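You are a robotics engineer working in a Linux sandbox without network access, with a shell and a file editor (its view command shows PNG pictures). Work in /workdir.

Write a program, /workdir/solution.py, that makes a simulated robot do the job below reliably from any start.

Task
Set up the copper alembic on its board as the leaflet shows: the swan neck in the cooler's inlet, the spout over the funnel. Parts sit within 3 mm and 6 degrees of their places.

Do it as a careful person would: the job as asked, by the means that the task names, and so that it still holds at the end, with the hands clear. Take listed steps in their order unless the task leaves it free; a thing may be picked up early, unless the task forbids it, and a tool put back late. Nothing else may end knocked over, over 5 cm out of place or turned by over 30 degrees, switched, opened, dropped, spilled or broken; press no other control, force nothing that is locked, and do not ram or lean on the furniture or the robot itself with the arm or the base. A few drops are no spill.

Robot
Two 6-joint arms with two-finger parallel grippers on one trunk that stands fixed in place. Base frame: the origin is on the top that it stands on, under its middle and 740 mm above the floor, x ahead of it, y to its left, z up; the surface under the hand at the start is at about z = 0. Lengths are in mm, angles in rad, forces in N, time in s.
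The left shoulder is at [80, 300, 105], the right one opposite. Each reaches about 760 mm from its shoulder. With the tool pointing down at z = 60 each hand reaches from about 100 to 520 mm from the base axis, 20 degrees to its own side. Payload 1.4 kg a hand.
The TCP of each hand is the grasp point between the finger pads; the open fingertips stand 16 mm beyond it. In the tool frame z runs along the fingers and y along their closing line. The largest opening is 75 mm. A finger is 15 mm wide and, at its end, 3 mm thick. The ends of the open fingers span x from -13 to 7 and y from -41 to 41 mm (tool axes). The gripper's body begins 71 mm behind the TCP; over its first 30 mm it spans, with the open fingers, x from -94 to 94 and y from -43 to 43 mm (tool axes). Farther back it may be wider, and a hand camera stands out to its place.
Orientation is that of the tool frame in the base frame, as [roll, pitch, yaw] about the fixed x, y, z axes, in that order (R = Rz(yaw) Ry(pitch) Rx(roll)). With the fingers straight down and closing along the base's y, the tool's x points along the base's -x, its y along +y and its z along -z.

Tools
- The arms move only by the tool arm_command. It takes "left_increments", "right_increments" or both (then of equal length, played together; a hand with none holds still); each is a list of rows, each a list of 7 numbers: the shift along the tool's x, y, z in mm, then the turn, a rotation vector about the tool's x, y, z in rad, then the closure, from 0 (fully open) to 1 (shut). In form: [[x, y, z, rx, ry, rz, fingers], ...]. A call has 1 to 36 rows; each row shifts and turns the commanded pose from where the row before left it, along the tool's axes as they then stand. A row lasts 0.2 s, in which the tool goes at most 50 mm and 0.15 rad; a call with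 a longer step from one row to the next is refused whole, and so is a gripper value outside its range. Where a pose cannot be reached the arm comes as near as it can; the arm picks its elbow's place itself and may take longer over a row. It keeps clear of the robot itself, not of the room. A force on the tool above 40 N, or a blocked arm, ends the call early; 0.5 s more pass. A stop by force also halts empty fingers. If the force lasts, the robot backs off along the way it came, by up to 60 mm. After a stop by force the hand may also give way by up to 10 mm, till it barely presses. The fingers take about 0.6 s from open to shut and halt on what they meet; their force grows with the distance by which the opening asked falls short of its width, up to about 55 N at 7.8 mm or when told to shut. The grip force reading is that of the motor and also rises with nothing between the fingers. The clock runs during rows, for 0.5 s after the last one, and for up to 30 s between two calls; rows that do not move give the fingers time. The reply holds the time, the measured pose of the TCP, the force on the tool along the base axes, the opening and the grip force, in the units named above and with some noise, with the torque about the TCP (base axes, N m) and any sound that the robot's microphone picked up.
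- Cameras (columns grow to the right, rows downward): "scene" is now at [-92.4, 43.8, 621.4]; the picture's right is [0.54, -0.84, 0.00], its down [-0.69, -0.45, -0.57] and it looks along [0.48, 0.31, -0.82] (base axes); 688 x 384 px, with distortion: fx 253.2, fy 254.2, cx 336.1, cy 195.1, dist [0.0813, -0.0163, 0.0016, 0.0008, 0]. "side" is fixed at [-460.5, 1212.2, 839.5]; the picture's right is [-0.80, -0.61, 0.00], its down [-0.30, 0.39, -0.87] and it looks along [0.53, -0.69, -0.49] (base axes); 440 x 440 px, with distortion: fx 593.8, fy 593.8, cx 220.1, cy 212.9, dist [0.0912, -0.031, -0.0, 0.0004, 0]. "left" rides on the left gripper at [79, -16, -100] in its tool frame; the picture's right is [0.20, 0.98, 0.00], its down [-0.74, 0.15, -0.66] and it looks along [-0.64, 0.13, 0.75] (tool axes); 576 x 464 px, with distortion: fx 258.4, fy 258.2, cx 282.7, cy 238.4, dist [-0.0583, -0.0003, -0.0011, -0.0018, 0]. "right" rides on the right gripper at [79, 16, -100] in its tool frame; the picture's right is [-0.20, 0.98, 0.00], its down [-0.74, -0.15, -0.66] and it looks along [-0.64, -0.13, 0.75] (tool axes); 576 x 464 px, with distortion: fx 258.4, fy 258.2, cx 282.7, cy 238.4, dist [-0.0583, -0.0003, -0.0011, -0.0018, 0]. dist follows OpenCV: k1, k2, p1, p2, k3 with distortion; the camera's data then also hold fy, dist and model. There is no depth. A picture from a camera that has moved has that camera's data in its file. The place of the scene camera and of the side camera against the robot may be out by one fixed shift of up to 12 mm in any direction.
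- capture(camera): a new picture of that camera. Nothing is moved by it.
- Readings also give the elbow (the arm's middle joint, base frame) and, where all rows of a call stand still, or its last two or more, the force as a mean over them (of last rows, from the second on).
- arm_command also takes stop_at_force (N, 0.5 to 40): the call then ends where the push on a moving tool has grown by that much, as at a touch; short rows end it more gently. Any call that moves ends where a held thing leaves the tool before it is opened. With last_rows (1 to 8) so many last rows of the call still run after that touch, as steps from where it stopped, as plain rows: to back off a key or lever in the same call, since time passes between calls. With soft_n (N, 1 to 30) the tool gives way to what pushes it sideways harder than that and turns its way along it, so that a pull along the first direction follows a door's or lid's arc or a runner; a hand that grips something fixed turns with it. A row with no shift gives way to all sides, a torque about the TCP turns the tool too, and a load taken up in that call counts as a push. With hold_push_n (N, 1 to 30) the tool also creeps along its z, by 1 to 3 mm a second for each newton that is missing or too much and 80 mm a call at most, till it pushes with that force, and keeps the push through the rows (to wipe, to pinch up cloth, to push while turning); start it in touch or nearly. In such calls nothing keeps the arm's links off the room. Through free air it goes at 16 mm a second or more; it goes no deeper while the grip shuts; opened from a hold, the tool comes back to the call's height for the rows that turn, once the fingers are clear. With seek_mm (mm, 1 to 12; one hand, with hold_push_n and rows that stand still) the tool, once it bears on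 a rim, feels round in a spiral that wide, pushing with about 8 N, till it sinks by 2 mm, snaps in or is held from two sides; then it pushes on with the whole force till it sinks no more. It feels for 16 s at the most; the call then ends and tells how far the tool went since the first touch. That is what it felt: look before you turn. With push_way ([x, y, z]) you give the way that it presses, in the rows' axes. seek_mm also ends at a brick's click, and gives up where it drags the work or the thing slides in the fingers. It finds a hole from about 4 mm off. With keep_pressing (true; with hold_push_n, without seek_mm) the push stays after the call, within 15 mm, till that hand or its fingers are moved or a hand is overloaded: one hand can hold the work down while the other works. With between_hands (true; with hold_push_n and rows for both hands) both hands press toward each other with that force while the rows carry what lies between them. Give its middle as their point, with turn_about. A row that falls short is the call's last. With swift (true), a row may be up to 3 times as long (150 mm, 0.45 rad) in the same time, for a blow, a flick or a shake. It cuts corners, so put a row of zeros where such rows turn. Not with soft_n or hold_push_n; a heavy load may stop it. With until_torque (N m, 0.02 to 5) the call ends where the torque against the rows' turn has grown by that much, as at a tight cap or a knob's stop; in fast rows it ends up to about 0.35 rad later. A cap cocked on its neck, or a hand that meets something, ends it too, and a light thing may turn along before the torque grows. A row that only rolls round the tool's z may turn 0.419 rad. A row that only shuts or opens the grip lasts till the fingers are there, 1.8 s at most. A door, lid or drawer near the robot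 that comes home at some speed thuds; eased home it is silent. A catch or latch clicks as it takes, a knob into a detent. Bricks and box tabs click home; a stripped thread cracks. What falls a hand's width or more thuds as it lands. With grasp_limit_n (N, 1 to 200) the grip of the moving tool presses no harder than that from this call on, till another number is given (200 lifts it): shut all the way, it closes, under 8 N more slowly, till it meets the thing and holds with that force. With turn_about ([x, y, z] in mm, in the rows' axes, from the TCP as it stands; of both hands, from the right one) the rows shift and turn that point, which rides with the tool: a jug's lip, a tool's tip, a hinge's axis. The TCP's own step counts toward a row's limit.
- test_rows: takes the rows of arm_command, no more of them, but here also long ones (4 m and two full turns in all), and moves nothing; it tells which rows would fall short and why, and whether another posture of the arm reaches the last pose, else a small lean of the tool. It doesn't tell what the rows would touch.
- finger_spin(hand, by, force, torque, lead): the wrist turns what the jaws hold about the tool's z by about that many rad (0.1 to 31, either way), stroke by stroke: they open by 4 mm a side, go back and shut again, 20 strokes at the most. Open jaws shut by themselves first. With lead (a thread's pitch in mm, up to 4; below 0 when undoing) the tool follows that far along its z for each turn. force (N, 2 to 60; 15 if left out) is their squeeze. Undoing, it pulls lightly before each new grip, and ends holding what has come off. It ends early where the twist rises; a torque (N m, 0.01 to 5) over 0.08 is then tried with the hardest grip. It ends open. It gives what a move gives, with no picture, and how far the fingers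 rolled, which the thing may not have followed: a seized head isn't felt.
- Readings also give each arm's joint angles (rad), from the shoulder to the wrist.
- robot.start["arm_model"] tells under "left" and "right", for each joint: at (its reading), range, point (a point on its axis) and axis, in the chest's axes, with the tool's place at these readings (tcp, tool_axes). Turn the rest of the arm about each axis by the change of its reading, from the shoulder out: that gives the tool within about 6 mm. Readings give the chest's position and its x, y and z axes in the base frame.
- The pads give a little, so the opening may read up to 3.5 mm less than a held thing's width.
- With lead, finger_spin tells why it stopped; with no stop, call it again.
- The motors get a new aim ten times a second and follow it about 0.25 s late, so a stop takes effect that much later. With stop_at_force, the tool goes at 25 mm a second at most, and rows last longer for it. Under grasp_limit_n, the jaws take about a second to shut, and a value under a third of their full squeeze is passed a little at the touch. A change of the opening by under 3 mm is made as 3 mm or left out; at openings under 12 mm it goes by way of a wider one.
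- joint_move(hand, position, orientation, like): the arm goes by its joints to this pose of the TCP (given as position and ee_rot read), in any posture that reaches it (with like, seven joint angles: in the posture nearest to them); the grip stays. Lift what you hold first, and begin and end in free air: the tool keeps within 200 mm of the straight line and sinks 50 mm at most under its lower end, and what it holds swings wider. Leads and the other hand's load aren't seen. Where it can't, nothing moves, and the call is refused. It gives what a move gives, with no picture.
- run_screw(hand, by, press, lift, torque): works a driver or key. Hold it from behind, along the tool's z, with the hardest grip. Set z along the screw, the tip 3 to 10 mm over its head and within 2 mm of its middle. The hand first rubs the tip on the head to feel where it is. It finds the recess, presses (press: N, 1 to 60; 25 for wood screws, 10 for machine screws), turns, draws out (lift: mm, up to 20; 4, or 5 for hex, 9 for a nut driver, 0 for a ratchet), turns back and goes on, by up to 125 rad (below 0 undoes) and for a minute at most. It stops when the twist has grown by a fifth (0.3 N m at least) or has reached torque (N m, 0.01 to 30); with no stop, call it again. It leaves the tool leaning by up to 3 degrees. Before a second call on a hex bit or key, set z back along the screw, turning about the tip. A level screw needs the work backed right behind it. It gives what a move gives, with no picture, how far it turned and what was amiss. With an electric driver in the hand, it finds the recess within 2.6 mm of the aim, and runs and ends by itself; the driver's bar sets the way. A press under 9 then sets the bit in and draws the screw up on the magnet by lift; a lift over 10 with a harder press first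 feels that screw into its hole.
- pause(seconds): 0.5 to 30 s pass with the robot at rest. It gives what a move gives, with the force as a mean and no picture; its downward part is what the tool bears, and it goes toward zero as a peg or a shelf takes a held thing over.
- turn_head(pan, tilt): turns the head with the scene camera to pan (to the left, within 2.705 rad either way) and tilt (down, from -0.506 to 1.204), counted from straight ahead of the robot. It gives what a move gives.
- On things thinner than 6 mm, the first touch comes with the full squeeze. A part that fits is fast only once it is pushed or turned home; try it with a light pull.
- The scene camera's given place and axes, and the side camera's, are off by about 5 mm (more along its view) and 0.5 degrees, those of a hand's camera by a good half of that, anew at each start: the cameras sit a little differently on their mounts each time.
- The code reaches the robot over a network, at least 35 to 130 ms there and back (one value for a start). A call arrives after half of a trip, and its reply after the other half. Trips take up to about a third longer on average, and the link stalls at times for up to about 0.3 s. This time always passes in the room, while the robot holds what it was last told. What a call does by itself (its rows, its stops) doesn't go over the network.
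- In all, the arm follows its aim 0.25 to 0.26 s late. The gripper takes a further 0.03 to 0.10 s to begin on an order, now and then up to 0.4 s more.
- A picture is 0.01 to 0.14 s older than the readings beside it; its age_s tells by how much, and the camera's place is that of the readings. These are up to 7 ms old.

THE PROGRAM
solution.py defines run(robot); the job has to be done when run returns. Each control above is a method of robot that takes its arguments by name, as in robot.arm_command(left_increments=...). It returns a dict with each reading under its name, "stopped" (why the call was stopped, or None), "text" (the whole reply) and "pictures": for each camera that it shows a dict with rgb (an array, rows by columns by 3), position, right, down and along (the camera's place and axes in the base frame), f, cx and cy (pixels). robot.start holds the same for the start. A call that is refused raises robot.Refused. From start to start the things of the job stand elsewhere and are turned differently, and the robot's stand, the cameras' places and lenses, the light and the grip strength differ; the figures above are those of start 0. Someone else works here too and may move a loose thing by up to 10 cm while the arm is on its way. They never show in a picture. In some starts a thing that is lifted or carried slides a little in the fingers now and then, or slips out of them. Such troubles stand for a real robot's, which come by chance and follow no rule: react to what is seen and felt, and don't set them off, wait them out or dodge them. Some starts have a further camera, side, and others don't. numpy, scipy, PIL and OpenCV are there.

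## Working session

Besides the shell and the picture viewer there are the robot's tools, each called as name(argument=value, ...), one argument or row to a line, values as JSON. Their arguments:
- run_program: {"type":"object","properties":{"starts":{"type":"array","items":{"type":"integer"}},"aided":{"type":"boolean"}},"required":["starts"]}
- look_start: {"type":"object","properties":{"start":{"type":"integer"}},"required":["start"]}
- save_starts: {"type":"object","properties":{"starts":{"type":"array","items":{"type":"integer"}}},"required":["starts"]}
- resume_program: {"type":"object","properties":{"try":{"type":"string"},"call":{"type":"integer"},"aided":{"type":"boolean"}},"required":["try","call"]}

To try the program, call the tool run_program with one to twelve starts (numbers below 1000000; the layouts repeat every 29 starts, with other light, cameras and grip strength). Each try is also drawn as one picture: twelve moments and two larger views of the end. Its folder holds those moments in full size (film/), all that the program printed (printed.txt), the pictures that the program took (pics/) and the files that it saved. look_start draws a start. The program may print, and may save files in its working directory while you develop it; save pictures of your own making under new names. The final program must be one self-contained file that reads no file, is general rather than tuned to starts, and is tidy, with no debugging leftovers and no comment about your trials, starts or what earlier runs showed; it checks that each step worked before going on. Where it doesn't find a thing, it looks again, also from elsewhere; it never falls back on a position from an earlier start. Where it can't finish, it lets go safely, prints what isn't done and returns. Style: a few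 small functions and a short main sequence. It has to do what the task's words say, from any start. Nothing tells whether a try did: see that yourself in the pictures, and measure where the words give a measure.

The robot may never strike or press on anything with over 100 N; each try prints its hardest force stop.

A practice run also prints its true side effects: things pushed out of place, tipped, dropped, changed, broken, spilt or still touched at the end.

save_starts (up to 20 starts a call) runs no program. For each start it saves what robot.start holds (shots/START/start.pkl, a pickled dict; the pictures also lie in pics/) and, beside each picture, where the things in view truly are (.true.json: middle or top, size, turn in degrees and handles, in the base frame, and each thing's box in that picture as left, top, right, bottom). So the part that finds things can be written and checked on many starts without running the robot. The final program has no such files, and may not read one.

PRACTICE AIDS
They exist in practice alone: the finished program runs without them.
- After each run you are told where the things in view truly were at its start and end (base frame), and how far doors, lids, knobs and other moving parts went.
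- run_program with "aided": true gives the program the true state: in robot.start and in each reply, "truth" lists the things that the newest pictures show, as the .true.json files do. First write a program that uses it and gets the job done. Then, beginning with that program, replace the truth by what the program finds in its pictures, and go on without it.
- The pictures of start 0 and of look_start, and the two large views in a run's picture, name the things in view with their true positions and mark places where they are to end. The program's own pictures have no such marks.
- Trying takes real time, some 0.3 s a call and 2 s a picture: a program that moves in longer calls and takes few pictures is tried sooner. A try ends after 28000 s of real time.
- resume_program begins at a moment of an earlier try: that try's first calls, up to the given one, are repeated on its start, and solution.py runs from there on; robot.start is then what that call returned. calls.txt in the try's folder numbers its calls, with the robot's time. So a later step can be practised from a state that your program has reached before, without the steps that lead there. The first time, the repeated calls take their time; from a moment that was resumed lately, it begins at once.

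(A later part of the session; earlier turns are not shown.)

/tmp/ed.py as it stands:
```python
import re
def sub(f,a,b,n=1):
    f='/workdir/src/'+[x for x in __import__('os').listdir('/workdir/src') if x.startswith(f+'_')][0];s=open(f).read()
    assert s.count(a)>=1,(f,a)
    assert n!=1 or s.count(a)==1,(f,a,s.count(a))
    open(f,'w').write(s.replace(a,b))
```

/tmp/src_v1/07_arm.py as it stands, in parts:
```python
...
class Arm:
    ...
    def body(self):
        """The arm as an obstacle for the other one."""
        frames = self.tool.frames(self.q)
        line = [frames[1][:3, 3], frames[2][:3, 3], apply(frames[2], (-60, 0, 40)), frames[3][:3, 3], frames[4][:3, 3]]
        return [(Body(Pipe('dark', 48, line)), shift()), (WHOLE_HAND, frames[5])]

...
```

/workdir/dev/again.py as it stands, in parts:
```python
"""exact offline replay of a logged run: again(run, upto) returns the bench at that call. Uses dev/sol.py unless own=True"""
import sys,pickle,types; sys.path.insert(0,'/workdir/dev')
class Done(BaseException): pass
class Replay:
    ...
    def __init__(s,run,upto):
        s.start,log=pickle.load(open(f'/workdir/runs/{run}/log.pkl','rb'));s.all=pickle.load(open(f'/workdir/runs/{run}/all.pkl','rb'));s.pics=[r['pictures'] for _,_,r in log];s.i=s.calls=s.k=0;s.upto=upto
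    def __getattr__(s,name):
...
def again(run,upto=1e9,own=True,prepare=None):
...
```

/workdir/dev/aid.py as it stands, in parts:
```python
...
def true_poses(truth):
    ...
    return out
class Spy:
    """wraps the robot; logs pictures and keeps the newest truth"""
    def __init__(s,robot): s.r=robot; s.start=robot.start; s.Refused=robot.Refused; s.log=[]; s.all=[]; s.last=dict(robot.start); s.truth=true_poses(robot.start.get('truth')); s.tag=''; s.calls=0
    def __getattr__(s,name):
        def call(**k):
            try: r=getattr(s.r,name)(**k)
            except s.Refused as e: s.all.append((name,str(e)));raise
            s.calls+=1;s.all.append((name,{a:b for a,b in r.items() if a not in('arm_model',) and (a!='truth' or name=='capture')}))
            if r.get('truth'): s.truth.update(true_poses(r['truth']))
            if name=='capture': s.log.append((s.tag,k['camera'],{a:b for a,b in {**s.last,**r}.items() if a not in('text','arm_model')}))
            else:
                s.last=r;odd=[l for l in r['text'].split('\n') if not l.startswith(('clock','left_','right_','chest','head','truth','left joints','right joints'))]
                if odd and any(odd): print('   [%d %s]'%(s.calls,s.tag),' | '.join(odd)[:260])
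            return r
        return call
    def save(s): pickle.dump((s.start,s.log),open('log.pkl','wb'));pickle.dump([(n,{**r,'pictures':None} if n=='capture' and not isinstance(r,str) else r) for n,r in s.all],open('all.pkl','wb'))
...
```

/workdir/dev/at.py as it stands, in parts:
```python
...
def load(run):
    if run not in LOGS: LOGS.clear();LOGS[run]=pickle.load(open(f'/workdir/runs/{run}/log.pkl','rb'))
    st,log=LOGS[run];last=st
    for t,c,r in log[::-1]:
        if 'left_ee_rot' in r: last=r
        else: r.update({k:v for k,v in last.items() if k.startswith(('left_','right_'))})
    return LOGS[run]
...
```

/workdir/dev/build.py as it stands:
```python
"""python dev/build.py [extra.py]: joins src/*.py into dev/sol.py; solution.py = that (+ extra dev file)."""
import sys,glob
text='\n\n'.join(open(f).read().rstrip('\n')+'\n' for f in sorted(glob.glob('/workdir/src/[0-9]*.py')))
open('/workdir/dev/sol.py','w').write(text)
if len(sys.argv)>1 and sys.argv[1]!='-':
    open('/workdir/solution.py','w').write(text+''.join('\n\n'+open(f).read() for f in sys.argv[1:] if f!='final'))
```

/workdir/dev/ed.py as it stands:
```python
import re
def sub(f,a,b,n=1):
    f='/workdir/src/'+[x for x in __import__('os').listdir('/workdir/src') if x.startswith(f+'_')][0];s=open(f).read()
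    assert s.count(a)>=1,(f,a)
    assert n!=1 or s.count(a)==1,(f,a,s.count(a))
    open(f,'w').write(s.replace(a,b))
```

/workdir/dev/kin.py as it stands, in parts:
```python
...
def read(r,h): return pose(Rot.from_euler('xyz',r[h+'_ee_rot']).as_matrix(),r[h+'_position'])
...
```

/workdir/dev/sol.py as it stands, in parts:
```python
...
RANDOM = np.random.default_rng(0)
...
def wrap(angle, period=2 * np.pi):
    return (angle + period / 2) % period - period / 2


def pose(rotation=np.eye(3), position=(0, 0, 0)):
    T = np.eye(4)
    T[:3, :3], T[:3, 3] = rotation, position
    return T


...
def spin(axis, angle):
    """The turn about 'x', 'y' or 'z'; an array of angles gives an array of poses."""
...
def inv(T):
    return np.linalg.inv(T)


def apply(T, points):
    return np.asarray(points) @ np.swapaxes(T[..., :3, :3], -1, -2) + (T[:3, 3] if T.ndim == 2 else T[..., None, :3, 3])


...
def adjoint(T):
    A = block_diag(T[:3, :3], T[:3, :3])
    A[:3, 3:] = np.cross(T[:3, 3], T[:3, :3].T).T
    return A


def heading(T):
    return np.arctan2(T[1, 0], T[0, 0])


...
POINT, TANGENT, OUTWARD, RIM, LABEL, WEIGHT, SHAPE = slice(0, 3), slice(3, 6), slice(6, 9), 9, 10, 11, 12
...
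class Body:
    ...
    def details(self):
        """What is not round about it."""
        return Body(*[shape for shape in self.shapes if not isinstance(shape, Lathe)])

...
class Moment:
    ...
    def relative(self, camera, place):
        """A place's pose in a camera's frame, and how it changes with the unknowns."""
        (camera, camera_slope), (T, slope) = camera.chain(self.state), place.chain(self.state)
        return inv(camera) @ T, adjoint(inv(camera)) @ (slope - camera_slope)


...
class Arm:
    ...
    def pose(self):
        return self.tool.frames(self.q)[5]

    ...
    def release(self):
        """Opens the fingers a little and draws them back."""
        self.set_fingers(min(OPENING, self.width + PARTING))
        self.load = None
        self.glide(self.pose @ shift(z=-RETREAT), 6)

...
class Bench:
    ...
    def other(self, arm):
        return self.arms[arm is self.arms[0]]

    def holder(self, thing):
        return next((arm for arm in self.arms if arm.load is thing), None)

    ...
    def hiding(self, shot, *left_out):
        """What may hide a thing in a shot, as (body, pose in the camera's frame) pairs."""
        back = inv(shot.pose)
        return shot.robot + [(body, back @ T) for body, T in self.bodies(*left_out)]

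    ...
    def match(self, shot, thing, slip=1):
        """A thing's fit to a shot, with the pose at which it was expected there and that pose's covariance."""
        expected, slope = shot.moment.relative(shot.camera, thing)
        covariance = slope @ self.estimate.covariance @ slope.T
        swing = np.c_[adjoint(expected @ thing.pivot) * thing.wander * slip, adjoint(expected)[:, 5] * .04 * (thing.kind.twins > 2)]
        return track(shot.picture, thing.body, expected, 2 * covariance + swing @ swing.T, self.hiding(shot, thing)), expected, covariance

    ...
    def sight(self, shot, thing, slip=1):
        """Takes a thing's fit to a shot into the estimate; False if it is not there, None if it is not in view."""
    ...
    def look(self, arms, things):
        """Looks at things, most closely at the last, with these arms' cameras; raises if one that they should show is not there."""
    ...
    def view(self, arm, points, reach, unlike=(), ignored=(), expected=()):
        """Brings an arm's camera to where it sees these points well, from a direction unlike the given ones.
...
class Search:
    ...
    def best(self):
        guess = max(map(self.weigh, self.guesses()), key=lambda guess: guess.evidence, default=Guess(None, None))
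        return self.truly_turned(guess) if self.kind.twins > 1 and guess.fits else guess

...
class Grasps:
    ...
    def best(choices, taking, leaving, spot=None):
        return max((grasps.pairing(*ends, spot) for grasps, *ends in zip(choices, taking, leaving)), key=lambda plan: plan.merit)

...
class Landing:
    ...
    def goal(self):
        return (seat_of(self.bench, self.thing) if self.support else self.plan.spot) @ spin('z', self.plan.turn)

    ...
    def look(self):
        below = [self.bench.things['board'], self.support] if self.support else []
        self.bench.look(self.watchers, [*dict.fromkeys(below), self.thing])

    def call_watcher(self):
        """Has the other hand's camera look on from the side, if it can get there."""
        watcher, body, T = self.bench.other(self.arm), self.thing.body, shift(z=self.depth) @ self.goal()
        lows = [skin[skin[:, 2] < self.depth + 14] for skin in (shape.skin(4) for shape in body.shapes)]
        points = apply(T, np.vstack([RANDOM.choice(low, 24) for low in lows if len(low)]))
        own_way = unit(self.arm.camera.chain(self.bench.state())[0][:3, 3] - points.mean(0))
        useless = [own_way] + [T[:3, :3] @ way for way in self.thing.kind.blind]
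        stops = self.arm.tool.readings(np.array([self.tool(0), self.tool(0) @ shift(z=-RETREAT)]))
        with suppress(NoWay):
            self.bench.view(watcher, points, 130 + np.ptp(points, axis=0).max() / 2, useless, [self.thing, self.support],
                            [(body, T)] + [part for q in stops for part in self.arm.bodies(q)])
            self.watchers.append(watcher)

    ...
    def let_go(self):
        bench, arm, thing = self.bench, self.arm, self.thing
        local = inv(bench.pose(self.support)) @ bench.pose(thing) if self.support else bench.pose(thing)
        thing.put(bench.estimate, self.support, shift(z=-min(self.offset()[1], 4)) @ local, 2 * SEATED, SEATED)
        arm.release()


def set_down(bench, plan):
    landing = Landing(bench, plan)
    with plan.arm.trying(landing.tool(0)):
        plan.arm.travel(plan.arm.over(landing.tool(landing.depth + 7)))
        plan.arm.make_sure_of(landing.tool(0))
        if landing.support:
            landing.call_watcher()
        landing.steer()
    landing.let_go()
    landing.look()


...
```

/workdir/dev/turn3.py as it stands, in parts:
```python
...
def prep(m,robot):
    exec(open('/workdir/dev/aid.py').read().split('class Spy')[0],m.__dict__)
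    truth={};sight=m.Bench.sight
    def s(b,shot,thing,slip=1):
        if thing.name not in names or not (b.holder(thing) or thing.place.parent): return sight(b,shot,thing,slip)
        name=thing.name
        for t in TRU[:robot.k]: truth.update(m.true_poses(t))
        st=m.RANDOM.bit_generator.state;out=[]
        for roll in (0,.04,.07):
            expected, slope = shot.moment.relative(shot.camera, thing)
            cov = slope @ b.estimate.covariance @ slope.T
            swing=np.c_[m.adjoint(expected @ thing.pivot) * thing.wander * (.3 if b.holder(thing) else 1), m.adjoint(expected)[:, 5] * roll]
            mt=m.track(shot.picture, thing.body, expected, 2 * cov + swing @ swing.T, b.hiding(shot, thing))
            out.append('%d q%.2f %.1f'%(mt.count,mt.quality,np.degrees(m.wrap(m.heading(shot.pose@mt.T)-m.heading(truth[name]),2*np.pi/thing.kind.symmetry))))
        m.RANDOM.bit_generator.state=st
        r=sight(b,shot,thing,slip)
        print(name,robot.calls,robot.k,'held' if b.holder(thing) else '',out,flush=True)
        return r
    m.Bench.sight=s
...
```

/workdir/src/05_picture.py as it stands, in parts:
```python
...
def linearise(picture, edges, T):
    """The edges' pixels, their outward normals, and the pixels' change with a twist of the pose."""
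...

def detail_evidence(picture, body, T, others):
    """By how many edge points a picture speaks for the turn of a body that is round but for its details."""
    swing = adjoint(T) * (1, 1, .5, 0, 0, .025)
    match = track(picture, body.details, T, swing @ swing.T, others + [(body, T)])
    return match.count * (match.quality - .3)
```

```bash
cd /workdir && cat src/01_math.py src/09_find.py; grep -n "refine(\|linearise(\|track(" src/*.py
```

```text
"""Assembles the copper alembic on its board.

The arms are calibrated against the board by their hand cameras, every part is found and followed by fitting
its shape to the edges in the pictures, and each is steered into its seat by sight, in the leaflet's order.
Lengths are in mm and angles in rad; poses are 4 x 4 matrices.
"""
from contextlib import contextmanager, suppress
from dataclasses import dataclass, field, replace
from functools import cache, cached_property
from itertools import islice, product

import cv2
import numpy as np
from scipy.linalg import block_diag
from scipy.ndimage import map_coordinates, minimum_filter
from scipy.spatial import ConvexHull
from scipy.spatial.transform import Rotation

RANDOM = np.random.default_rng(0)


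class Trouble(Exception):
    """A step that did not work."""


# ---------------------------------------------------------------- poses

def norm(v):
    return np.linalg.norm(v, axis=-1)


def unit(v):
    return v / (norm(v)[..., None] + 1e-12)


def wrap(angle, period=2 * np.pi):
    return (angle + period / 2) % period - period / 2


def pose(rotation=np.eye(3), position=(0, 0, 0)):
    T = np.eye(4)
    T[:3, :3], T[:3, 3] = rotation, position
    return T


def shift(x=0., y=0., z=0.):
    return pose(position=(x, y, z))


def spin(axis, angle):
    """The turn about 'x', 'y' or 'z'; an array of angles gives an array of poses."""
    j, k = {'x': (1, 2), 'y': (2, 0), 'z': (0, 1)}[axis]
    T = np.tile(np.eye(4), np.shape(angle) + (1, 1))
    T[..., j, j] = T[..., k, k] = np.cos(angle)
    T[..., k, j], T[..., j, k] = np.sin(angle), -np.sin(angle)
    return T


def inv(T):
    return np.linalg.inv(T)


def apply(T, points):
    return np.asarray(points) @ np.swapaxes(T[..., :3, :3], -1, -2) + (T[:3, 3] if T.ndim == 2 else T[..., None, :3, 3])


def to_pose(twist):
    return pose(Rotation.from_rotvec(twist[3:]).as_matrix(), twist[:3])


def to_twist(T):
    return np.r_[T[:3, 3], Rotation.from_matrix(T[:3, :3]).as_rotvec()]


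def adjoint(T):
    A = block_diag(T[:3, :3], T[:3, :3])
    A[:3, 3:] = np.cross(T[:3, 3], T[:3, :3].T).T
    return A


def heading(T):
    return np.arctan2(T[1, 0], T[0, 0])


def lean(T):
    return np.arccos(np.clip(T[..., 2, 2], -1, 1))


def between(A, B, count):
    """Poses on the straight way from A to B, without A."""
    twist = to_twist(inv(A) @ B)
    return np.array([A @ to_pose(twist * k / count) for k in range(1, count + 1)])


# ---------------------------------------------------------------- finding a thing by its colours and its edges

LOOSELY = np.array([3, 3, 1.5, .04, .04, .1])


def has_fallen(T):
    return lean(T) > .3


def pivot_of(body, T):
    """The frame on a body in which the doubt of its pose is given."""
    return pose(T[:3, :3].T, body.middle) if has_fallen(T) else np.eye(4)


@dataclass
class Guess:
    """A pose on the table, its doubt, what it rests on, and by how many edge points the shots speak for it.
    Its fits are (shot's number, pose in that camera's frame) pairs, best first."""
    T: np.ndarray
    doubt: np.ndarray
    parent: Thing = None
    evidence: float = 0.
    fits: tuple = ()


class Search:
    """The search for one thing in some shots."""

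    def __init__(self, bench, thing, shots):
        self.bench, self.thing, self.kind, self.shots = bench, thing, thing.kind, shots
        self.rest = bench.things[self.kind.home[0]] if self.kind.home else None
        self.hiding = [bench.hiding(shot, thing) for shot in shots]
        self.board = bench.things['board']
        grounds = [self.board] if thing.dropped else []
        self.colours = [Colours(shot, bench.hiding(shot, thing, self.rest, *grounds),
                                [(ground.body, inv(shot.pose) @ bench.pose(ground)) for ground in grounds]) for shot in shots]
        self.layers = {}

    def layer(self, height):
        """How much the shots show each of the thing's tones over each cell of the table, at this height."""
        if height in self.layers:
            return self.layers[height]
        tones = {tone for _, tones in probes(self.thing.body) for tone in tones}
        totals, count = np.zeros((len(tones), *FIELD.shape[:2]), 'f4'), 0
        for shot, colours in zip(self.shots, self.colours):
            cells = apply(inv(shot.pose), FIELD[::4, ::4] + (1.5 * CELL, 1.5 * CELL, height))
            pixels, weight = [cv2.resize(grid.astype('f4'), FIELD.shape[1::-1]) for grid in (shot.picture.project(cells), norm(cells) ** -2)]
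            images = [np.float32(1 - .7 * colours.covered), *map(colours.image, tones)]
            shown, *values = [cv2.remap(image, pixels, None, cv2.INTER_LINEAR) for image in images]
            totals, count = totals + np.array(values) * weight * shown, count + weight * shown
        return self.layers.setdefault(height, dict(zip(tones, np.float32((totals + 3e-8) / (count + 1e-7)))))

    def by_colour(self, stances, on_board):
        """Poses in these stances, on or anywhere round the board, at which the shots show the thing's colours, best first."""
        def share(stance, points, tones):
            cells = np.round(apply(stance, points) / (CELL, CELL, 8)).astype(int)
            return sum(np.roll(self.layer(8 * z)[tone], (-x, -y), (0, 1)) for (x, y, z), tone in zip(cells, tones)) / len(cells)

        best, which, stances = np.zeros(FIELD.shape[:2], 'f4'), np.zeros(FIELD.shape[:2], int), shift(z=BOARD_TOP * on_board) @ stances
        for i, stance in enumerate(stances):
            own, filled, around = [share(stance, *probe) for probe in probes(self.thing.body)]
            score = (own + .1 * filled) * filled ** 2 * around
            best, which = np.maximum(best, score), np.where(score > best, i, which)
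        if self.board.place:
            board = self.bench.pose(self.board)
            best *= self.board.body.distance(apply(inv(board), FIELD + (0, 0, 4))) < 0 if on_board else np.abs(FIELD[..., 1] - board[1, 3]) < self.kind.stray
        peaks = np.argwhere((best == cv2.dilate(best, np.ones((7, 7)))) & (best > .005))
        return [shift(*FIELD[x, y]) @ stances[which[x, y]] for x, y in sorted(peaks, key=lambda peak: -best[tuple(peak)])]

    def has_room(self, T):
        carried = [other for other in self.bench.known() if other.place.parent is self.thing]
        points = apply(T, probes(self.thing.body)[0][0])
        taken = gaps(points[:, None], np.zeros(1), self.bench.bodies(self.thing, self.rest, *carried) + TRUNK, -np.inf) < -2
        return (taken | (points[:, 0] < FIELD[0, 0, 0]) | (points[:, 0] > FIELD[-1, 0, 0])).mean() < .1

    def likely(self):
        """Guesses at the places where the thing was, where it is kept, and where it may have dropped in."""
        bench, thing = self.bench, self.thing
        found = [Guess(bench.pose(thing), 3 * thing.wander, thing.place.parent)] if thing.place else []
        if self.rest and self.rest.place:
            homes = bench.pose(self.rest) @ spin('z', np.array([0, np.pi])) @ self.kind.home[1]
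            found += [Guess(T, LOOSELY, self.rest) for T in homes if self.has_room(T)]
        if thing.origin is not None:
            found.append(Guess(seat_of(bench, thing), LOOSELY, bench.things[self.kind.support]))
        return found

    def guesses(self):
        kind, reach, found = self.kind, min(20, 3 + self.thing.body.radius / 8), self.likely()
        stances = kind.stances + (kind.fallen if self.thing.dropped else ())
        for stance, on_board in product(stances, range(1 + self.thing.dropped)):
            if kind.facing:
                turns = spin('z', np.linspace(-.16, .16, 5))
            elif has_fallen(stance) and lean(stance) < 3.1:
                turns = spin('z', np.arange(24) * np.pi / 12)
            else:
                turns = kind.turns(int(np.clip(kind.body.radius, 36, 72)) // max(kind.symmetry, 1))
            doubt = np.r_[reach, reach, (4, .05, .05) if lean(stance) else STANDING[2:5], .04 if kind.facing else .12]
            spots = filter(self.has_room, self.by_colour(turns @ stance, on_board))
            count, variants = (4, kind.turns(10)) if kind.symmetry == 2 else (6 if kind.support else 10, [shift()])
            found += [Guess(T @ turn, doubt) for T in islice(spots, max(2, count // len(stances))) for turn in variants]
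        return found

    def fit(self, i, guess):
        """The evidence of one shot for a guess, and the pose that it shows."""
        shot, body = self.shots[i], self.thing.body
        camera, slope = shot.camera.chain(shot.moment.state)
        slope, swing = adjoint(inv(camera)) @ slope, adjoint(inv(camera) @ guess.T @ pivot_of(body, guess.T)) * guess.doubt
        covariance = 2 * slope @ self.bench.estimate.covariance @ slope.T + swing @ swing.T
        match = track(shot.picture, body, inv(camera) @ guess.T, covariance, self.hiding[i])
        return match.count * (match.quality * min(1, 2.5 * self.colours[i].share(body, match.T)) - .3), i, match.T

    def weigh(self, guess):
        """The guess with the evidence of the shots that show most of it, moved to where the best of them shows it."""
        def size(i):
            points = apply(inv(self.shots[i].pose) @ guess.T, self.thing.body.skin[::7])
            columns, rows = self.shots[i].picture.project(points[self.shots[i].picture.shows(points)]).astype(int).T
            return (~self.colours[i].covered[rows, columns]).sum() / norm(points.mean(0))

        chosen = sorted(range(len(self.shots)), key=size, reverse=True)[:4]
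        fits = sorted((self.fit(i, guess) for i in chosen), key=lambda fit: -fit[0])
        moved = to_twist(inv(guess.T) @ self.shots[fits[0][1]].pose @ fits[0][2]) * (guess.doubt > .01)
        return Guess(guess.T @ to_pose(moved), guess.doubt, guess.parent, sum(fit[0] for fit in fits), [fit[1:] for fit in fits if fit[0] > 0])

    def truly_turned(self, guess):
        """The guess in the turn that the shape's details bear out, and no surer than that turn is."""
        def evidence(turn, i, seen):
            T = seen @ spin('z', heading(inv(self.shots[i].pose @ seen) @ guess.T)) @ turn
            return detail_evidence(self.shots[i].picture, self.thing.body, T, self.hiding[i])

        count, turns = self.kind.twins, self.kind.turns(self.kind.twins)
        scores = np.array([sum(evidence(turn, *fit) for fit in guess.fits) for turn in turns])
        rival = scores[np.abs(wrap(np.arange(count) - scores.argmax(), count)) > 4 * (count > 8)].max()
        return replace(guess, T=guess.T @ turns[scores.argmax()], evidence=min(guess.evidence, 5 * (scores.max() - rival)))

    def best(self):
        guess = max(map(self.weigh, self.guesses()), key=lambda guess: guess.evidence, default=Guess(None, None))
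        return self.truly_turned(guess) if self.kind.twins > 1 and guess.fits else guess

    def least_seen(self):
        """The free spot round the board that the shots show worst."""
        middle = self.bench.pose(self.board)[1, 3] if self.board.place else 0
        spots = RANDOM.uniform((40, middle - 450, 25), (520, middle + 450, 25), (400, 3))
        spots, seen = spots[gaps(spots[:, None], np.zeros(1), self.bench.bodies() + TRUNK, -np.inf) > 22], 0
        for shot, hiding in zip(self.shots, self.hiding):
            points = apply(inv(shot.pose), spots)
            seen += shot.picture.shows(points) * unhidden(points, hiding, 10) / norm(points) ** 2
        return spots[seen.argmin()]

    def accept(self, guess):
        bench, thing, T = self.bench, self.thing, guess.T
        thing.put(bench.estimate, guess.parent, inv(bench.pose(guess.parent)) @ T if guess.parent else T,
                  np.r_[guess.doubt[:5], .06], STANDING if guess.doubt[2] < .1 else SEATED, pivot_of(thing.body, T))
        for shot in (self.shots[i] for i, _ in guess.fits):
            shot.moment.sightings = [sighting for sighting in shot.moment.sightings if sighting[1] is not thing]
            shot.moment.state.update({other: other.place for other in (thing, guess.parent) if other})
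            bench.sight(shot, thing)
src/05_picture.py:86:def linearise(picture, edges, T):
src/05_picture.py:135:def refine(picture, edges, T, expected, covariance):
src/05_picture.py:138:        pixels, normals, motion = linearise(picture, edges, T)
src/05_picture.py:150:def track(picture, body, expected, covariance, others=(), usable=None):
src/05_picture.py:160:    pixels, normals, motion = linearise(picture, edges, expected)
src/05_picture.py:166:            match = refine(picture, edges, match.T, expected, covariance) if len(edges) >= 6 else Match(expected)
src/05_picture.py:174:    match = track(picture, body.details, T, swing @ swing.T, others + [(body, T)])
src/08_bench.py:110:        match = track(shot.picture, fingers(OPENING), expected, slope @ self.estimate.covariance @ slope.T, usable=usable)
src/08_bench.py:120:        return track(shot.picture, thing.body, expected, 2 * covariance + swing @ swing.T, self.hiding(shot, thing)), expected, covariance
src/09_find.py:109:        match = track(shot.picture, body, inv(camera) @ guess.T, covariance, self.hiding[i])
```

```bash
cd /workdir && python - <<'E'
import sys; sys.path.insert(0,'dev')
from ed import sub
sub('05',"""def refine(picture, edges, T, expected, covariance):
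    prior = inv(covariance)
    for tolerance in (2., 1.4, 1., .7, .6):
        pixels, normals, motion = linearise(picture, edges, T)
""","""def turned_back(body, edges, angle):
    \"\"\"A body's edges after it has turned about its axis, which leaves those of its round shapes where they were.\"\"\"
    stay, edges = np.array([isinstance(shape, Lathe) for shape in body.shapes])[edges[:, SHAPE].astype(int)], edges.copy()
    edges[stay, :RIM] = apply(spin('z', -angle), edges[stay, :RIM].reshape(-1, 3)).reshape(-1, RIM)
    return edges


def refine(picture, body, edges, T, expected, covariance):
    prior, back = inv(covariance), inv(T)
    for tolerance in (2., 1.4, 1., .7, .6):
        pixels, normals, motion = linearise(picture, turned_back(body, edges, heading(back @ T)), T)
""")
sub('05',"refine(picture, edges, match.T","refine(picture, body, edges, match.T")
sub('11',"""        useless = [own_way] + [T[:3, :3] @ way for way in self.thing.kind.blind]
""","")
sub('11',"/ 2, useless, [self.thing, self.support],\n                            [(body, T)]","/ 2, [own_way, *self.blind_ways()],\n                            [self.thing, self.support], [(body, T)]")
sub('11',"""    def call_watcher(self):""","""    def blind_ways(self):
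        return [self.goal()[:3, :3] @ way for way in self.thing.kind.blind]

    def call_watcher(self):""")
sub('11',"""        arm.release()

""","""        arm.release()

    def check(self):
        \"\"\"Looks at the part as it stands; if its turn is hard to see, also from where that shows best.\"\"\"
        self.look()
        for arm in (self.arm, self.bench.other(self.arm)) if self.support and self.thing.kind.blind else ():
            with suppress(NoWay):
                self.bench.view(arm, apply(self.bench.pose(self.thing), self.thing.body.details.skin), 110, self.blind_ways())
                return self.bench.look([arm], [self.bench.things['board'], self.thing])

""")
sub('11',"""    landing.let_go()
    landing.look()""","""    landing.let_go()
    landing.check()""")
E
python dev/build.py
cat > dev/turn4.py <<'E'
import sys; sys.path.insert(0,'/workdir/dev')
from again import *
import numpy as np
np.set_printoptions(precision=1,suppress=True,linewidth=200)
run=sys.argv[1];names=sys.argv[2].split(',')
st,log=pickle.load(open(f'/workdir/runs/{run}/log.pkl','rb'));TRU=[r.get('truth') for _,_,r in log];del log
new=open('/workdir/src/05_picture.py').read();new=new[new.index('def turned_back'):new.index('def detail_evidence')].replace('def refine','def refine2').replace('refine(picture, body','refine2(picture, body').replace('def track','def track2')
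def prep(m,robot):
    exec(open('/workdir/dev/aid.py').read().split('class Spy')[0],m.__dict__);exec(new,m.__dict__)
    truth={};sight=m.Bench.sight
    def s(b,shot,thing,slip=1):
        if thing.name not in names: return sight(b,shot,thing,slip)
        name=thing.name
        for t in TRU[:robot.k]: truth.update(m.true_poses(t))
        st=m.RANDOM.bit_generator.state;out=[]
        for f in (m.track,m.track2,m.track2):
            expected, slope = shot.moment.relative(shot.camera, thing)
            cov = slope @ b.estimate.covariance @ slope.T
            swing=np.c_[m.adjoint(expected @ thing.pivot) * thing.wander * (.3 if b.holder(thing) else 1), m.adjoint(expected)[:, 5] * .04]
            mt=f(shot.picture, thing.body, expected, 2 * cov + swing @ swing.T, b.hiding(shot, thing))
            a=m.adjoint(mt.T)[:,5]
            out.append('%d q%.2f %.1f (%.1f) i%.0f'%(mt.count,mt.quality,np.degrees(m.wrap(m.heading(shot.pose@mt.T)-m.heading(truth[name]),2*np.pi/thing.kind.symmetry)),np.degrees(m.heading(m.inv(expected)@mt.T)),a@mt.information@a if mt.count else 0))
        m.RANDOM.bit_generator.state=st
        r=sight(b,shot,thing,slip)
        print(name,robot.calls,robot.k,'held' if b.holder(thing) else '',out,flush=True)
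        return r
    m.Bench.sight=s
again(run,int(sys.argv[3]),prepare=prep)
E
export OMP_NUM_THREADS=1 OPENBLAS_NUM_THREADS=1; ulimit -v 1900000; (timeout 570 python dev/turn4.py 035_start207 cooler 622 > /tmp/o1 2>&1 & timeout 570 python dev/turn4.py 034_start201 cooler 670 > /tmp/o2 2>&1; wait); cat /tmp/o1 /tmp/o2
```

```text
cooler 32 12  ['233 q0.55 0.2 (2.6) i70971', '233 q0.55 0.2 (2.6) i70166', '233 q0.56 0.2 (2.6) i70834']
cooler 32 12  ['161 q0.63 -2.9 (-2.7) i345', '163 q0.61 -0.1 (0.1) i2', '163 q0.61 -0.1 (0.1) i5']
cooler 32 12  ['151 q0.56 -0.5 (-0.2) i10', '153 q0.57 -0.3 (-0.1) i1', '153 q0.56 -0.4 (-0.1) i3']
cooler 32 12  ['226 q0.48 -0.8 (-0.5) i50774', '226 q0.48 -0.7 (-0.5) i50106', '226 q0.48 -0.8 (-0.5) i49661']
burner: the burner is not seen
cooler 580 152  ['255 q0.48 -5.8 (-5.3) i806', '254 q0.46 -0.6 (-0.1) i4', '254 q0.46 -0.6 (-0.0) i11']
cooler 582 153  ['299 q0.48 -0.4 (0.1) i2', '296 q0.49 -0.7 (-0.1) i1', '296 q0.49 -0.6 (-0.0) i2']
cooler 584 154  ['344 q0.54 -6.2 (-5.6) i5328', '346 q0.50 -0.7 (-0.1) i3', '343 q0.51 -0.8 (-0.3) i3']
cooler 589 155 held ['314 q0.50 -3.0 (1.4) i1216', '317 q0.50 -4.4 (-0.0) i5', '316 q0.50 -4.4 (-0.0) i1']
cooler 595 157 held ['319 q0.54 -3.8 (-0.2) i517', '318 q0.54 -3.6 (-0.0) i2', '319 q0.54 -3.6 (0.0) i1']
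cooler 595 157 held ['75 q0.50 -4.8 (-1.2) i7689', '75 q0.48 -4.8 (-1.2) i7631', '76 q0.50 -4.2 (-0.6) i7703']
cooler 602 159 held ['324 q0.52 -3.7 (0.2) i4', '325 q0.52 -3.9 (0.1) i2', '319 q0.51 -3.9 (0.0) i2']
cooler 602 159 held ['72 q0.53 -4.1 (-0.1) i7245', '71 q0.51 -3.9 (0.1) i7222', '71 q0.53 -3.9 (0.1) i7246']
cooler 609 161 held ['317 q0.51 -4.1 (-0.3) i590', '320 q0.50 -3.7 (0.1) i1', '320 q0.50 -3.7 (0.1) i1']
cooler 609 161 held ['68 q0.47 -3.8 (0.0) i7056', '67 q0.48 -3.8 (-0.0) i7072', '68 q0.46 -3.6 (0.2) i7021']
cooler 617 163  ['330 q0.51 -7.0 (-2.8) i4357', '330 q0.49 -4.2 (-0.0) i2', '330 q0.49 -4.1 (0.1) i1']
cooler 617 163  ['95 q0.48 -4.3 (2.4) i6757', '96 q0.48 -4.2 (2.5) i6754', '94 q0.47 -4.2 (2.5) i6766']
end 622
cooler 23 9  ['139 q0.63 -1.5 (-0.0) i241843', '139 q0.62 -1.5 (-0.0) i241653', '139 q0.62 -1.5 (-0.0) i243063']
cooler 23 9  ['96 q0.57 1.2 (2.4) i2236', '96 q0.56 1.0 (2.3) i2224', '96 q0.56 1.0 (2.3) i2224']
cooler 23 9  ['132 q0.50 -0.3 (1.0) i10757', '132 q0.52 -0.1 (1.2) i10848', '132 q0.51 -0.1 (1.1) i10629']
cooler 23 9  ['94 q0.58 0.1 (1.3) i2101', '94 q0.58 0.1 (1.3) i2085', '94 q0.58 0.1 (1.3) i2085']
burner: the burner is not seen
burner: stopped in row 5 (left hand): the held thing left the tool; the commanded pose is now the measured one
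burner: the burner is not seen
cooler 629 158  ['276 q0.45 -0.0 (1.0) i103700', '276 q0.45 0.1 (1.1) i100303', '276 q0.45 0.4 (1.5) i101710']
cooler 631 159  ['378 q0.46 0.7 (1.6) i260875', '383 q0.46 0.9 (1.7) i279457', '381 q0.46 0.7 (1.6) i263340']
cooler 634 160  ['449 q0.48 0.6 (0.0) i444453', '449 q0.48 0.6 (0.0) i439678', '449 q0.48 0.6 (0.0) i443256']
cooler 640 161 held ['439 q0.53 0.7 (-0.0) i742183', '439 q0.53 0.7 (-0.0) i713247', '439 q0.53 0.7 (-0.0) i729204']
cooler 646 163 held ['429 q0.55 1.3 (-2.4) i904959', '434 q0.55 1.3 (-2.4) i931801', '432 q0.55 1.3 (-2.4) i907546']
cooler 646 163 held ['121 q0.55 2.5 (-1.2) i15149', '120 q0.57 2.4 (-1.3) i15776', '121 q0.56 2.2 (-1.5) i15718']
cooler 652 165 held ['438 q0.56 1.3 (-2.5) i947591', '434 q0.56 1.3 (-2.5) i951738', '431 q0.56 1.3 (-2.5) i948472']
cooler 652 165 held ['99 q0.54 2.4 (-1.5) i17148', '100 q0.55 2.6 (-1.4) i17765', '101 q0.55 2.5 (-1.4) i17687']
cooler 660 167 held ['435 q0.55 1.0 (-2.7) i912012', '430 q0.56 1.0 (-2.7) i906656', '436 q0.55 1.0 (-2.7) i905359']
cooler 660 167 held ['97 q0.54 2.6 (-1.1) i23887', '94 q0.56 2.4 (-1.3) i23668', '94 q0.56 2.4 (-1.3) i23438']
cooler 664 169  ['435 q0.53 -0.3 (-3.8) i518332', '435 q0.53 0.7 (-2.8) i438129', '435 q0.53 0.7 (-2.8) i441035']
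cooler 664 169  ['124 q0.56 1.3 (0.6) i24256', '122 q0.56 1.0 (0.3) i23237', '123 q0.57 1.0 (0.3) i23088']
end 670
```

```bash
cd /workdir && python dev/build.py dev/watch.py
```

```text
(no output)
```

run_program(
  starts=[209,210,212,213,214,236],
  aided=true,
)

```text
start 209: the simulator could not run this start; take another

start 210: the program ran to its end; ended at 1226 s after 823 calls; force stops 0; side effects: none; picture: runs/036_start210/film.png
truly, at the start (base frame, mm): still board middle [345.0, 93.0, 12.0], turned 92.0 degrees; spirit burner middle [205.0, 392.0, 26.0], turned 79.0 degrees; burner tripod middle [360.0, 303.0, 40.0], turned -102.0 degrees; copper pot middle [330.0, 471.0, 46.0], turned -50.0 degrees; herb sieve middle [493.0, 455.0, 21.0], turned 175.0 degrees; herb column middle [200.0, 288.0, 31.0], turned 132.0 degrees; cooler pillar middle [416.0, -220.0, 84.0], turned -91.0 degrees; receiver bottle middle [142.0, -25.0, 30.0], turned -115.0 degrees; small funnel middle [142.0, -129.0, 42.0], turned -70.0 degrees; coil cooler middle [270.0, -265.0, 50.0], turned -110.0 degrees; swan neck helmet middle [443.0, -175.0, 52.0], turned -66.0 degrees; still thermometer middle [162.0, -185.0, 58.0], turned -70.0 degrees; helmet rest middle [417.0, -165.0, 20.0], turned -91.0 degrees; leaflet middle [591.0, 122.0, 133.0], turned -91.0 degrees; stepped side middle [430.0, 615.0, 92.0], turned 180.0 degrees; glass rest middle [152.0, -157.0, 20.0], turned -70.0 degrees
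truly, at the end (base frame, mm): still board middle [345.0, 93.0, 12.0], turned 92.0 degrees; spirit burner middle [328.0, 22.0, 41.0], turned 159.0 degrees; burner tripod middle [327.0, 22.0, 51.0], turned -148.0 degrees; copper pot middle [328.0, 23.0, 129.0], turned -120.0 degrees; herb sieve middle [327.0, 22.0, 180.0], turned 46.0 degrees; herb column middle [327.0, 23.0, 197.0], turned 93.0 degrees; cooler pillar middle [323.0, 168.0, 67.0], turned -48.0 degrees; receiver bottle middle [378.0, 169.0, 45.0], turned -44.0 degrees; small funnel middle [380.0, 170.0, 77.0], turned 3.0 degrees; coil cooler middle [339.0, 168.0, 163.0], turned 92.0 degrees; swan neck helmet middle [326.0, 82.0, 240.0], turned 92.0 degrees; still thermometer middle [328.0, 23.0, 298.0], turned -37.0 degrees
The alembic is set up.
calls 823 pics 187 1146s cpu 349 337 MB

start 212: the program ran to its end; ended at 695 s after 255 calls; force stops 0; side effects: cs tripod is still touched; picture: runs/036_start212/film.png
truly, at the start (base frame, mm): still board middle [354.0, 194.0, 12.0], turned 86.0 degrees; spirit burner middle [201.0, 341.0, 26.0], turned -73.0 degrees; burner tripod middle [303.0, 434.0, 40.0], turned -85.0 degrees; copper pot middle [151.0, 498.0, 46.0], turned -142.0 degrees; herb sieve middle [301.0, 539.0, 21.0], turned 108.0 degrees; herb column middle [517.0, 488.0, 31.0], turned 120.0 degrees; cooler pillar middle [427.0, -121.0, 84.0], turned -82.0 degrees; receiver bottle middle [171.0, 140.0, 30.0], turned -59.0 degrees; small funnel middle [135.0, 24.0, 42.0], turned -69.0 degrees; coil cooler middle [265.0, -165.0, 50.0], turned -142.0 degrees; swan neck helmet middle [399.0, -275.0, 30.0], turned -92.0 degrees; still thermometer middle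 [157.0, -32.0, 58.0], turned -69.0 degrees; leaflet middle [594.0, 178.0, 133.0], turned -92.0 degrees; helmet rest middle [419.0, -67.0, 20.0], turned -82.0 degrees; stepped side middle [430.0, 715.0, 92.0], turned 180.0 degrees; glass rest middle [146.0, -4.0, 20.0], turned -69.0 degrees
truly, at the end (base frame, mm): still board middle [354.0, 194.0, 12.0], turned 86.0 degrees; spirit burner middle [329.0, 125.0, 41.0], turned -109.0 degrees; burner tripod middle [386.0, -268.0, 436.0], turned 0.0 degrees; copper pot middle [151.0, 498.0, 46.0], turned -142.0 degrees; herb sieve middle [301.0, 539.0, 21.0], turned 108.0 degrees; herb column middle [519.0, 488.0, 31.0], turned 120.0 degrees; cooler pillar middle [427.0, -121.0, 84.0], turned -82.0 degrees; receiver bottle middle [171.0, 140.0, 30.0], turned -59.0 degrees; small funnel middle [133.0, 20.0, 42.0], turned -81.0 degrees; coil cooler middle [265.0, -165.0, 50.0], turned -142.0 degrees; swan neck helmet middle [399.0, -275.0, 30.0], turned -92.0 degrees; still thermometer middle [143.0, -39.0, 58.0], turned -79.0 degrees
   [51 put burner] stopped in row 5 (left hand): the held thing left the tool; the commanded pose is now the measured one
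burner: stopped in row 5 (left hand): the held thing left the tool; the commanded pose is now the measured one
   [138 put tripod] stopped in row 6 (left hand): the held thing left the tool; the commanded pose is now the measured one
tripod: stopped in row 6 (left hand): the held thing left the tool; the commanded pose is now the measured one
tripod: out of reach
tripod: the tripod is not seen
tripod: the tripod is not seen
tripod: the tripod is not seen
tripod: the tripod is not seen
tripod: the tripod is not seen
tripod: the tripod is not seen
tripod: the tripod is not seen
tripod: the tripod is not seen
tripod: the tripod is not seen
tripod: the tripod is not seen
tripod: the tripod is not seen
Stopped: the tripod could not be seated. Not in place: tripod, pot, sieve, column, pillar, bottle, funnel, cooler, helmet, thermometer
calls 254 pics 72 892s cpu 357 320 MB

start 213: the program ran to its end; ended at 1380 s after 859 calls; force stops 0; side effects: none; picture: runs/036_start213/film.png
truly, at the start (base frame, mm): still board middle [350.0, -229.0, 12.0], turned -98.0 degrees; spirit burner middle [161.0, -244.0, 26.0], turned -38.0 degrees; burner tripod middle [259.0, 36.0, 40.0], turned -115.0 degrees; copper pot middle [118.0, -70.0, 46.0], turned -80.0 degrees; herb sieve middle [205.0, 185.0, 21.0], turned 81.0 degrees; herb column middle [467.0, 108.0, 31.0], turned -41.0 degrees; cooler pillar middle [383.0, -578.0, 84.0], turned -91.0 degrees; receiver bottle middle [145.0, -406.0, 30.0], turned 157.0 degrees; small funnel middle [245.0, -422.0, 42.0], turned -107.0 degrees; coil cooler middle [129.0, -570.0, 50.0], turned 12.0 degrees; swan neck helmet middle [410.0, -533.0, 52.0], turned -66.0 degrees; still thermometer middle [228.0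, -479.0, 58.0], turned -107.0 degrees; stepped side middle [430.0, 315.0, 92.0], turned 180.0 degrees; essence phial middle [369.0, 315.0, 38.0], turned -90.0 degrees; stepped side middle [495.0, 315.0, 92.0], turned 180.0 degrees; essence phial middle [307.0, 315.0, 38.0], turned -90.0 degrees
truly, at the end (base frame, mm): still board middle [350.0, -229.0, 12.0], turned -98.0 degrees; spirit burner middle [380.0, -163.0, 41.0], turned 58.0 degrees; burner tripod middle [379.0, -162.0, 51.0], turned -98.0 degrees; copper pot middle [379.0, -162.0, 129.0], turned -138.0 degrees; herb column middle [379.0, -163.0, 197.0], turned -60.0 degrees; cooler pillar middle [359.0, -306.0, 67.0], turned -48.0 degrees; receiver bottle middle [302.0, -297.0, 45.0], turned -62.0 degrees; small funnel middle [302.0, -297.0, 77.0], turned -58.0 degrees; coil cooler middle [343.0, -304.0, 163.0], turned -98.0 degrees; swan neck helmet middle [371.0, -221.0, 240.0], turned -98.0 degrees; still thermometer middle [379.0, -163.0, 298.0], turned -8.0 degrees; stepped side middle [430.0, 315.0, 92.0], turned 180.0 degrees; essence phial middle [307.0, 315.0, 38.0], turned -90.0 degrees; essence phial middle [369.0, 315.0, 38.0], turned -90.0 degrees; essence phial middle [307.0, 375.0, 38.0], turned -90.0 degrees; essence phial middle [245.0, 315.0, 38.0], turned -90.0 degrees
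tripod: the tripod is not seen
The alembic is set up.
calls 859 pics 200 1220s cpu 396 357 MB

start 214: the program ran to its end; ended at 1262 s after 695 calls; force stops 0; side effects: none; picture: runs/036_start214/film.png
truly, at the start (base frame, mm): still board middle [265.0, -223.0, 12.0], turned -172.0 degrees; spirit burner middle [49.0, -131.0, 26.0], turned -29.0 degrees; burner tripod middle [287.0, -27.0, 40.0], turned -100.0 degrees; copper pot middle [207.0, 162.0, 46.0], turned 49.0 degrees; herb sieve middle [348.0, 145.0, 21.0], turned 87.0 degrees; herb column middle [414.0, -74.0, 31.0], turned -93.0 degrees; cooler pillar middle [429.0, -491.0, 84.0], turned -90.0 degrees; receiver bottle middle [318.0, -453.0, 30.0], turned 68.0 degrees; small funnel middle [172.0, -370.0, 42.0], turned -68.0 degrees; coil cooler middle [353.0, -600.0, 50.0], turned 29.0 degrees; swan neck helmet middle [595.0, -484.0, 30.0], turned -7.0 degrees; still thermometer middle [195.0, -426.0, 58.0], turned -68.0 degrees; essence phial middle [307.0, 315.0, 38.0], turned -90.0 degrees; essence phial middle [245.0, 315.0, 38.0], turned -90.0 degrees; essence phial middle [369.0, 315.0, 38.0], turned -90.0 degrees; essence phial middle [307.0, 375.0, 38.0], turned -90.0 degrees
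truly, at the end (base frame, mm): still board middle [265.0, -223.0, 12.0], turned -172.0 degrees; spirit burner middle [337.0, -234.0, 41.0], turned -102.0 degrees; burner tripod middle [337.0, -234.0, 51.0], turned -173.0 degrees; copper pot middle [337.0, -234.0, 129.0], turned -13.0 degrees; herb sieve middle [337.0, -233.0, 180.0], turned 45.0 degrees; herb column middle [338.0, -234.0, 197.0], turned -115.0 degrees; cooler pillar middle [193.0, -253.0, 67.0], turned -72.0 degrees; receiver bottle middle [186.0, -196.0, 45.0], turned -43.0 degrees; small funnel middle [185.0, -196.0, 77.0], turned 77.0 degrees; coil cooler middle [191.0, -237.0, 163.0], turned -172.0 degrees; swan neck helmet middle [278.0, -242.0, 240.0], turned -172.0 degrees; still thermometer middle [337.0, -234.0, 298.0], turned -49.0 degrees; stepped side middle [430.0, 315.0, 92.0], turned 180.0 degrees; essence phial middle [307.0, 315.0, 38.0], turned -90.0 degrees; essence phial middle [369.0, 315.0, 38.0], turned -90.0 degrees; essence phial middle [307.0, 375.0, 38.0], turned -90.0 degrees
The alembic is set up.
calls 695 pics 180 1231s cpu 430 361 MB

start 236: the program ran to its end; ended at 1295 s after 799 calls; force stops 0; side effects: none; picture: runs/036_start236/film.png
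truly, at the start (base frame, mm): still board middle [391.0, -235.0, 12.0], turned 90.0 degrees; spirit burner middle [135.0, 110.0, 26.0], turned -119.0 degrees; burner tripod middle [280.0, -21.0, 40.0], turned -90.0 degrees; copper pot middle [256.0, 191.0, 46.0], turned 16.0 degrees; herb sieve middle [412.0, 72.0, 21.0], turned -23.0 degrees; herb column middle [389.0, -21.0, 31.0], turned 109.0 degrees; cooler pillar middle [397.0, -522.0, 84.0], turned -92.0 degrees; receiver bottle middle [164.0, -306.0, 30.0], turned -99.0 degrees; small funnel middle [249.0, -460.0, 42.0], turned -81.0 degrees; coil cooler middle [225.0, -154.0, 50.0], turned -148.0 degrees; swan neck helmet middle [367.0, -660.0, 30.0], turned -144.0 degrees; still thermometer middle [259.0, -520.0, 58.0], turned -81.0 degrees; stepped side middle [430.0, 315.0, 92.0], turned 180.0 degrees; essence phial middle [369.0, 315.0, 38.0], turned -90.0 degrees; stepped side middle [495.0, 315.0, 92.0], turned 180.0 degrees; essence phial middle [307.0, 315.0, 38.0], turned -90.0 degrees
truly, at the end (base frame, mm): still board middle [390.0, -235.0, 12.0], turned 90.0 degrees; spirit burner middle [370.0, -304.0, 41.0], turned 161.0 degrees; burner tripod middle [370.0, -305.0, 51.0], turned -150.0 degrees; copper pot middle [370.0, -303.0, 129.0], turned -55.0 degrees; herb column middle [370.0, -303.0, 197.0], turned 60.0 degrees; cooler pillar middle [371.0, -159.0, 67.0], turned -31.0 degrees; receiver bottle middle [429.0, -160.0, 45.0], turned -86.0 degrees; small funnel middle [428.0, -159.0, 77.0], turned -19.0 degrees; coil cooler middle [386.0, -159.0, 163.0], turned 90.0 degrees; swan neck helmet middle [370.0, -244.0, 240.0], turned 89.0 degrees; still thermometer middle [369.0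, -305.0, 298.0], turned -27.0 degrees; stepped side middle [430.0, 315.0, 92.0], turned 180.0 degrees; essence phial middle [307.0, 315.0, 38.0], turned -90.0 degrees; essence phial middle [369.0, 315.0, 38.0], turned -90.0 degrees; essence phial middle [307.0, 375.0, 38.0], turned -90.0 degrees; essence phial middle [245.0, 315.0, 38.0], turned -90.0 degrees
column: the column is not seen
The alembic is set up.
calls 799 pics 198 1243s cpu 426 368 MB
```

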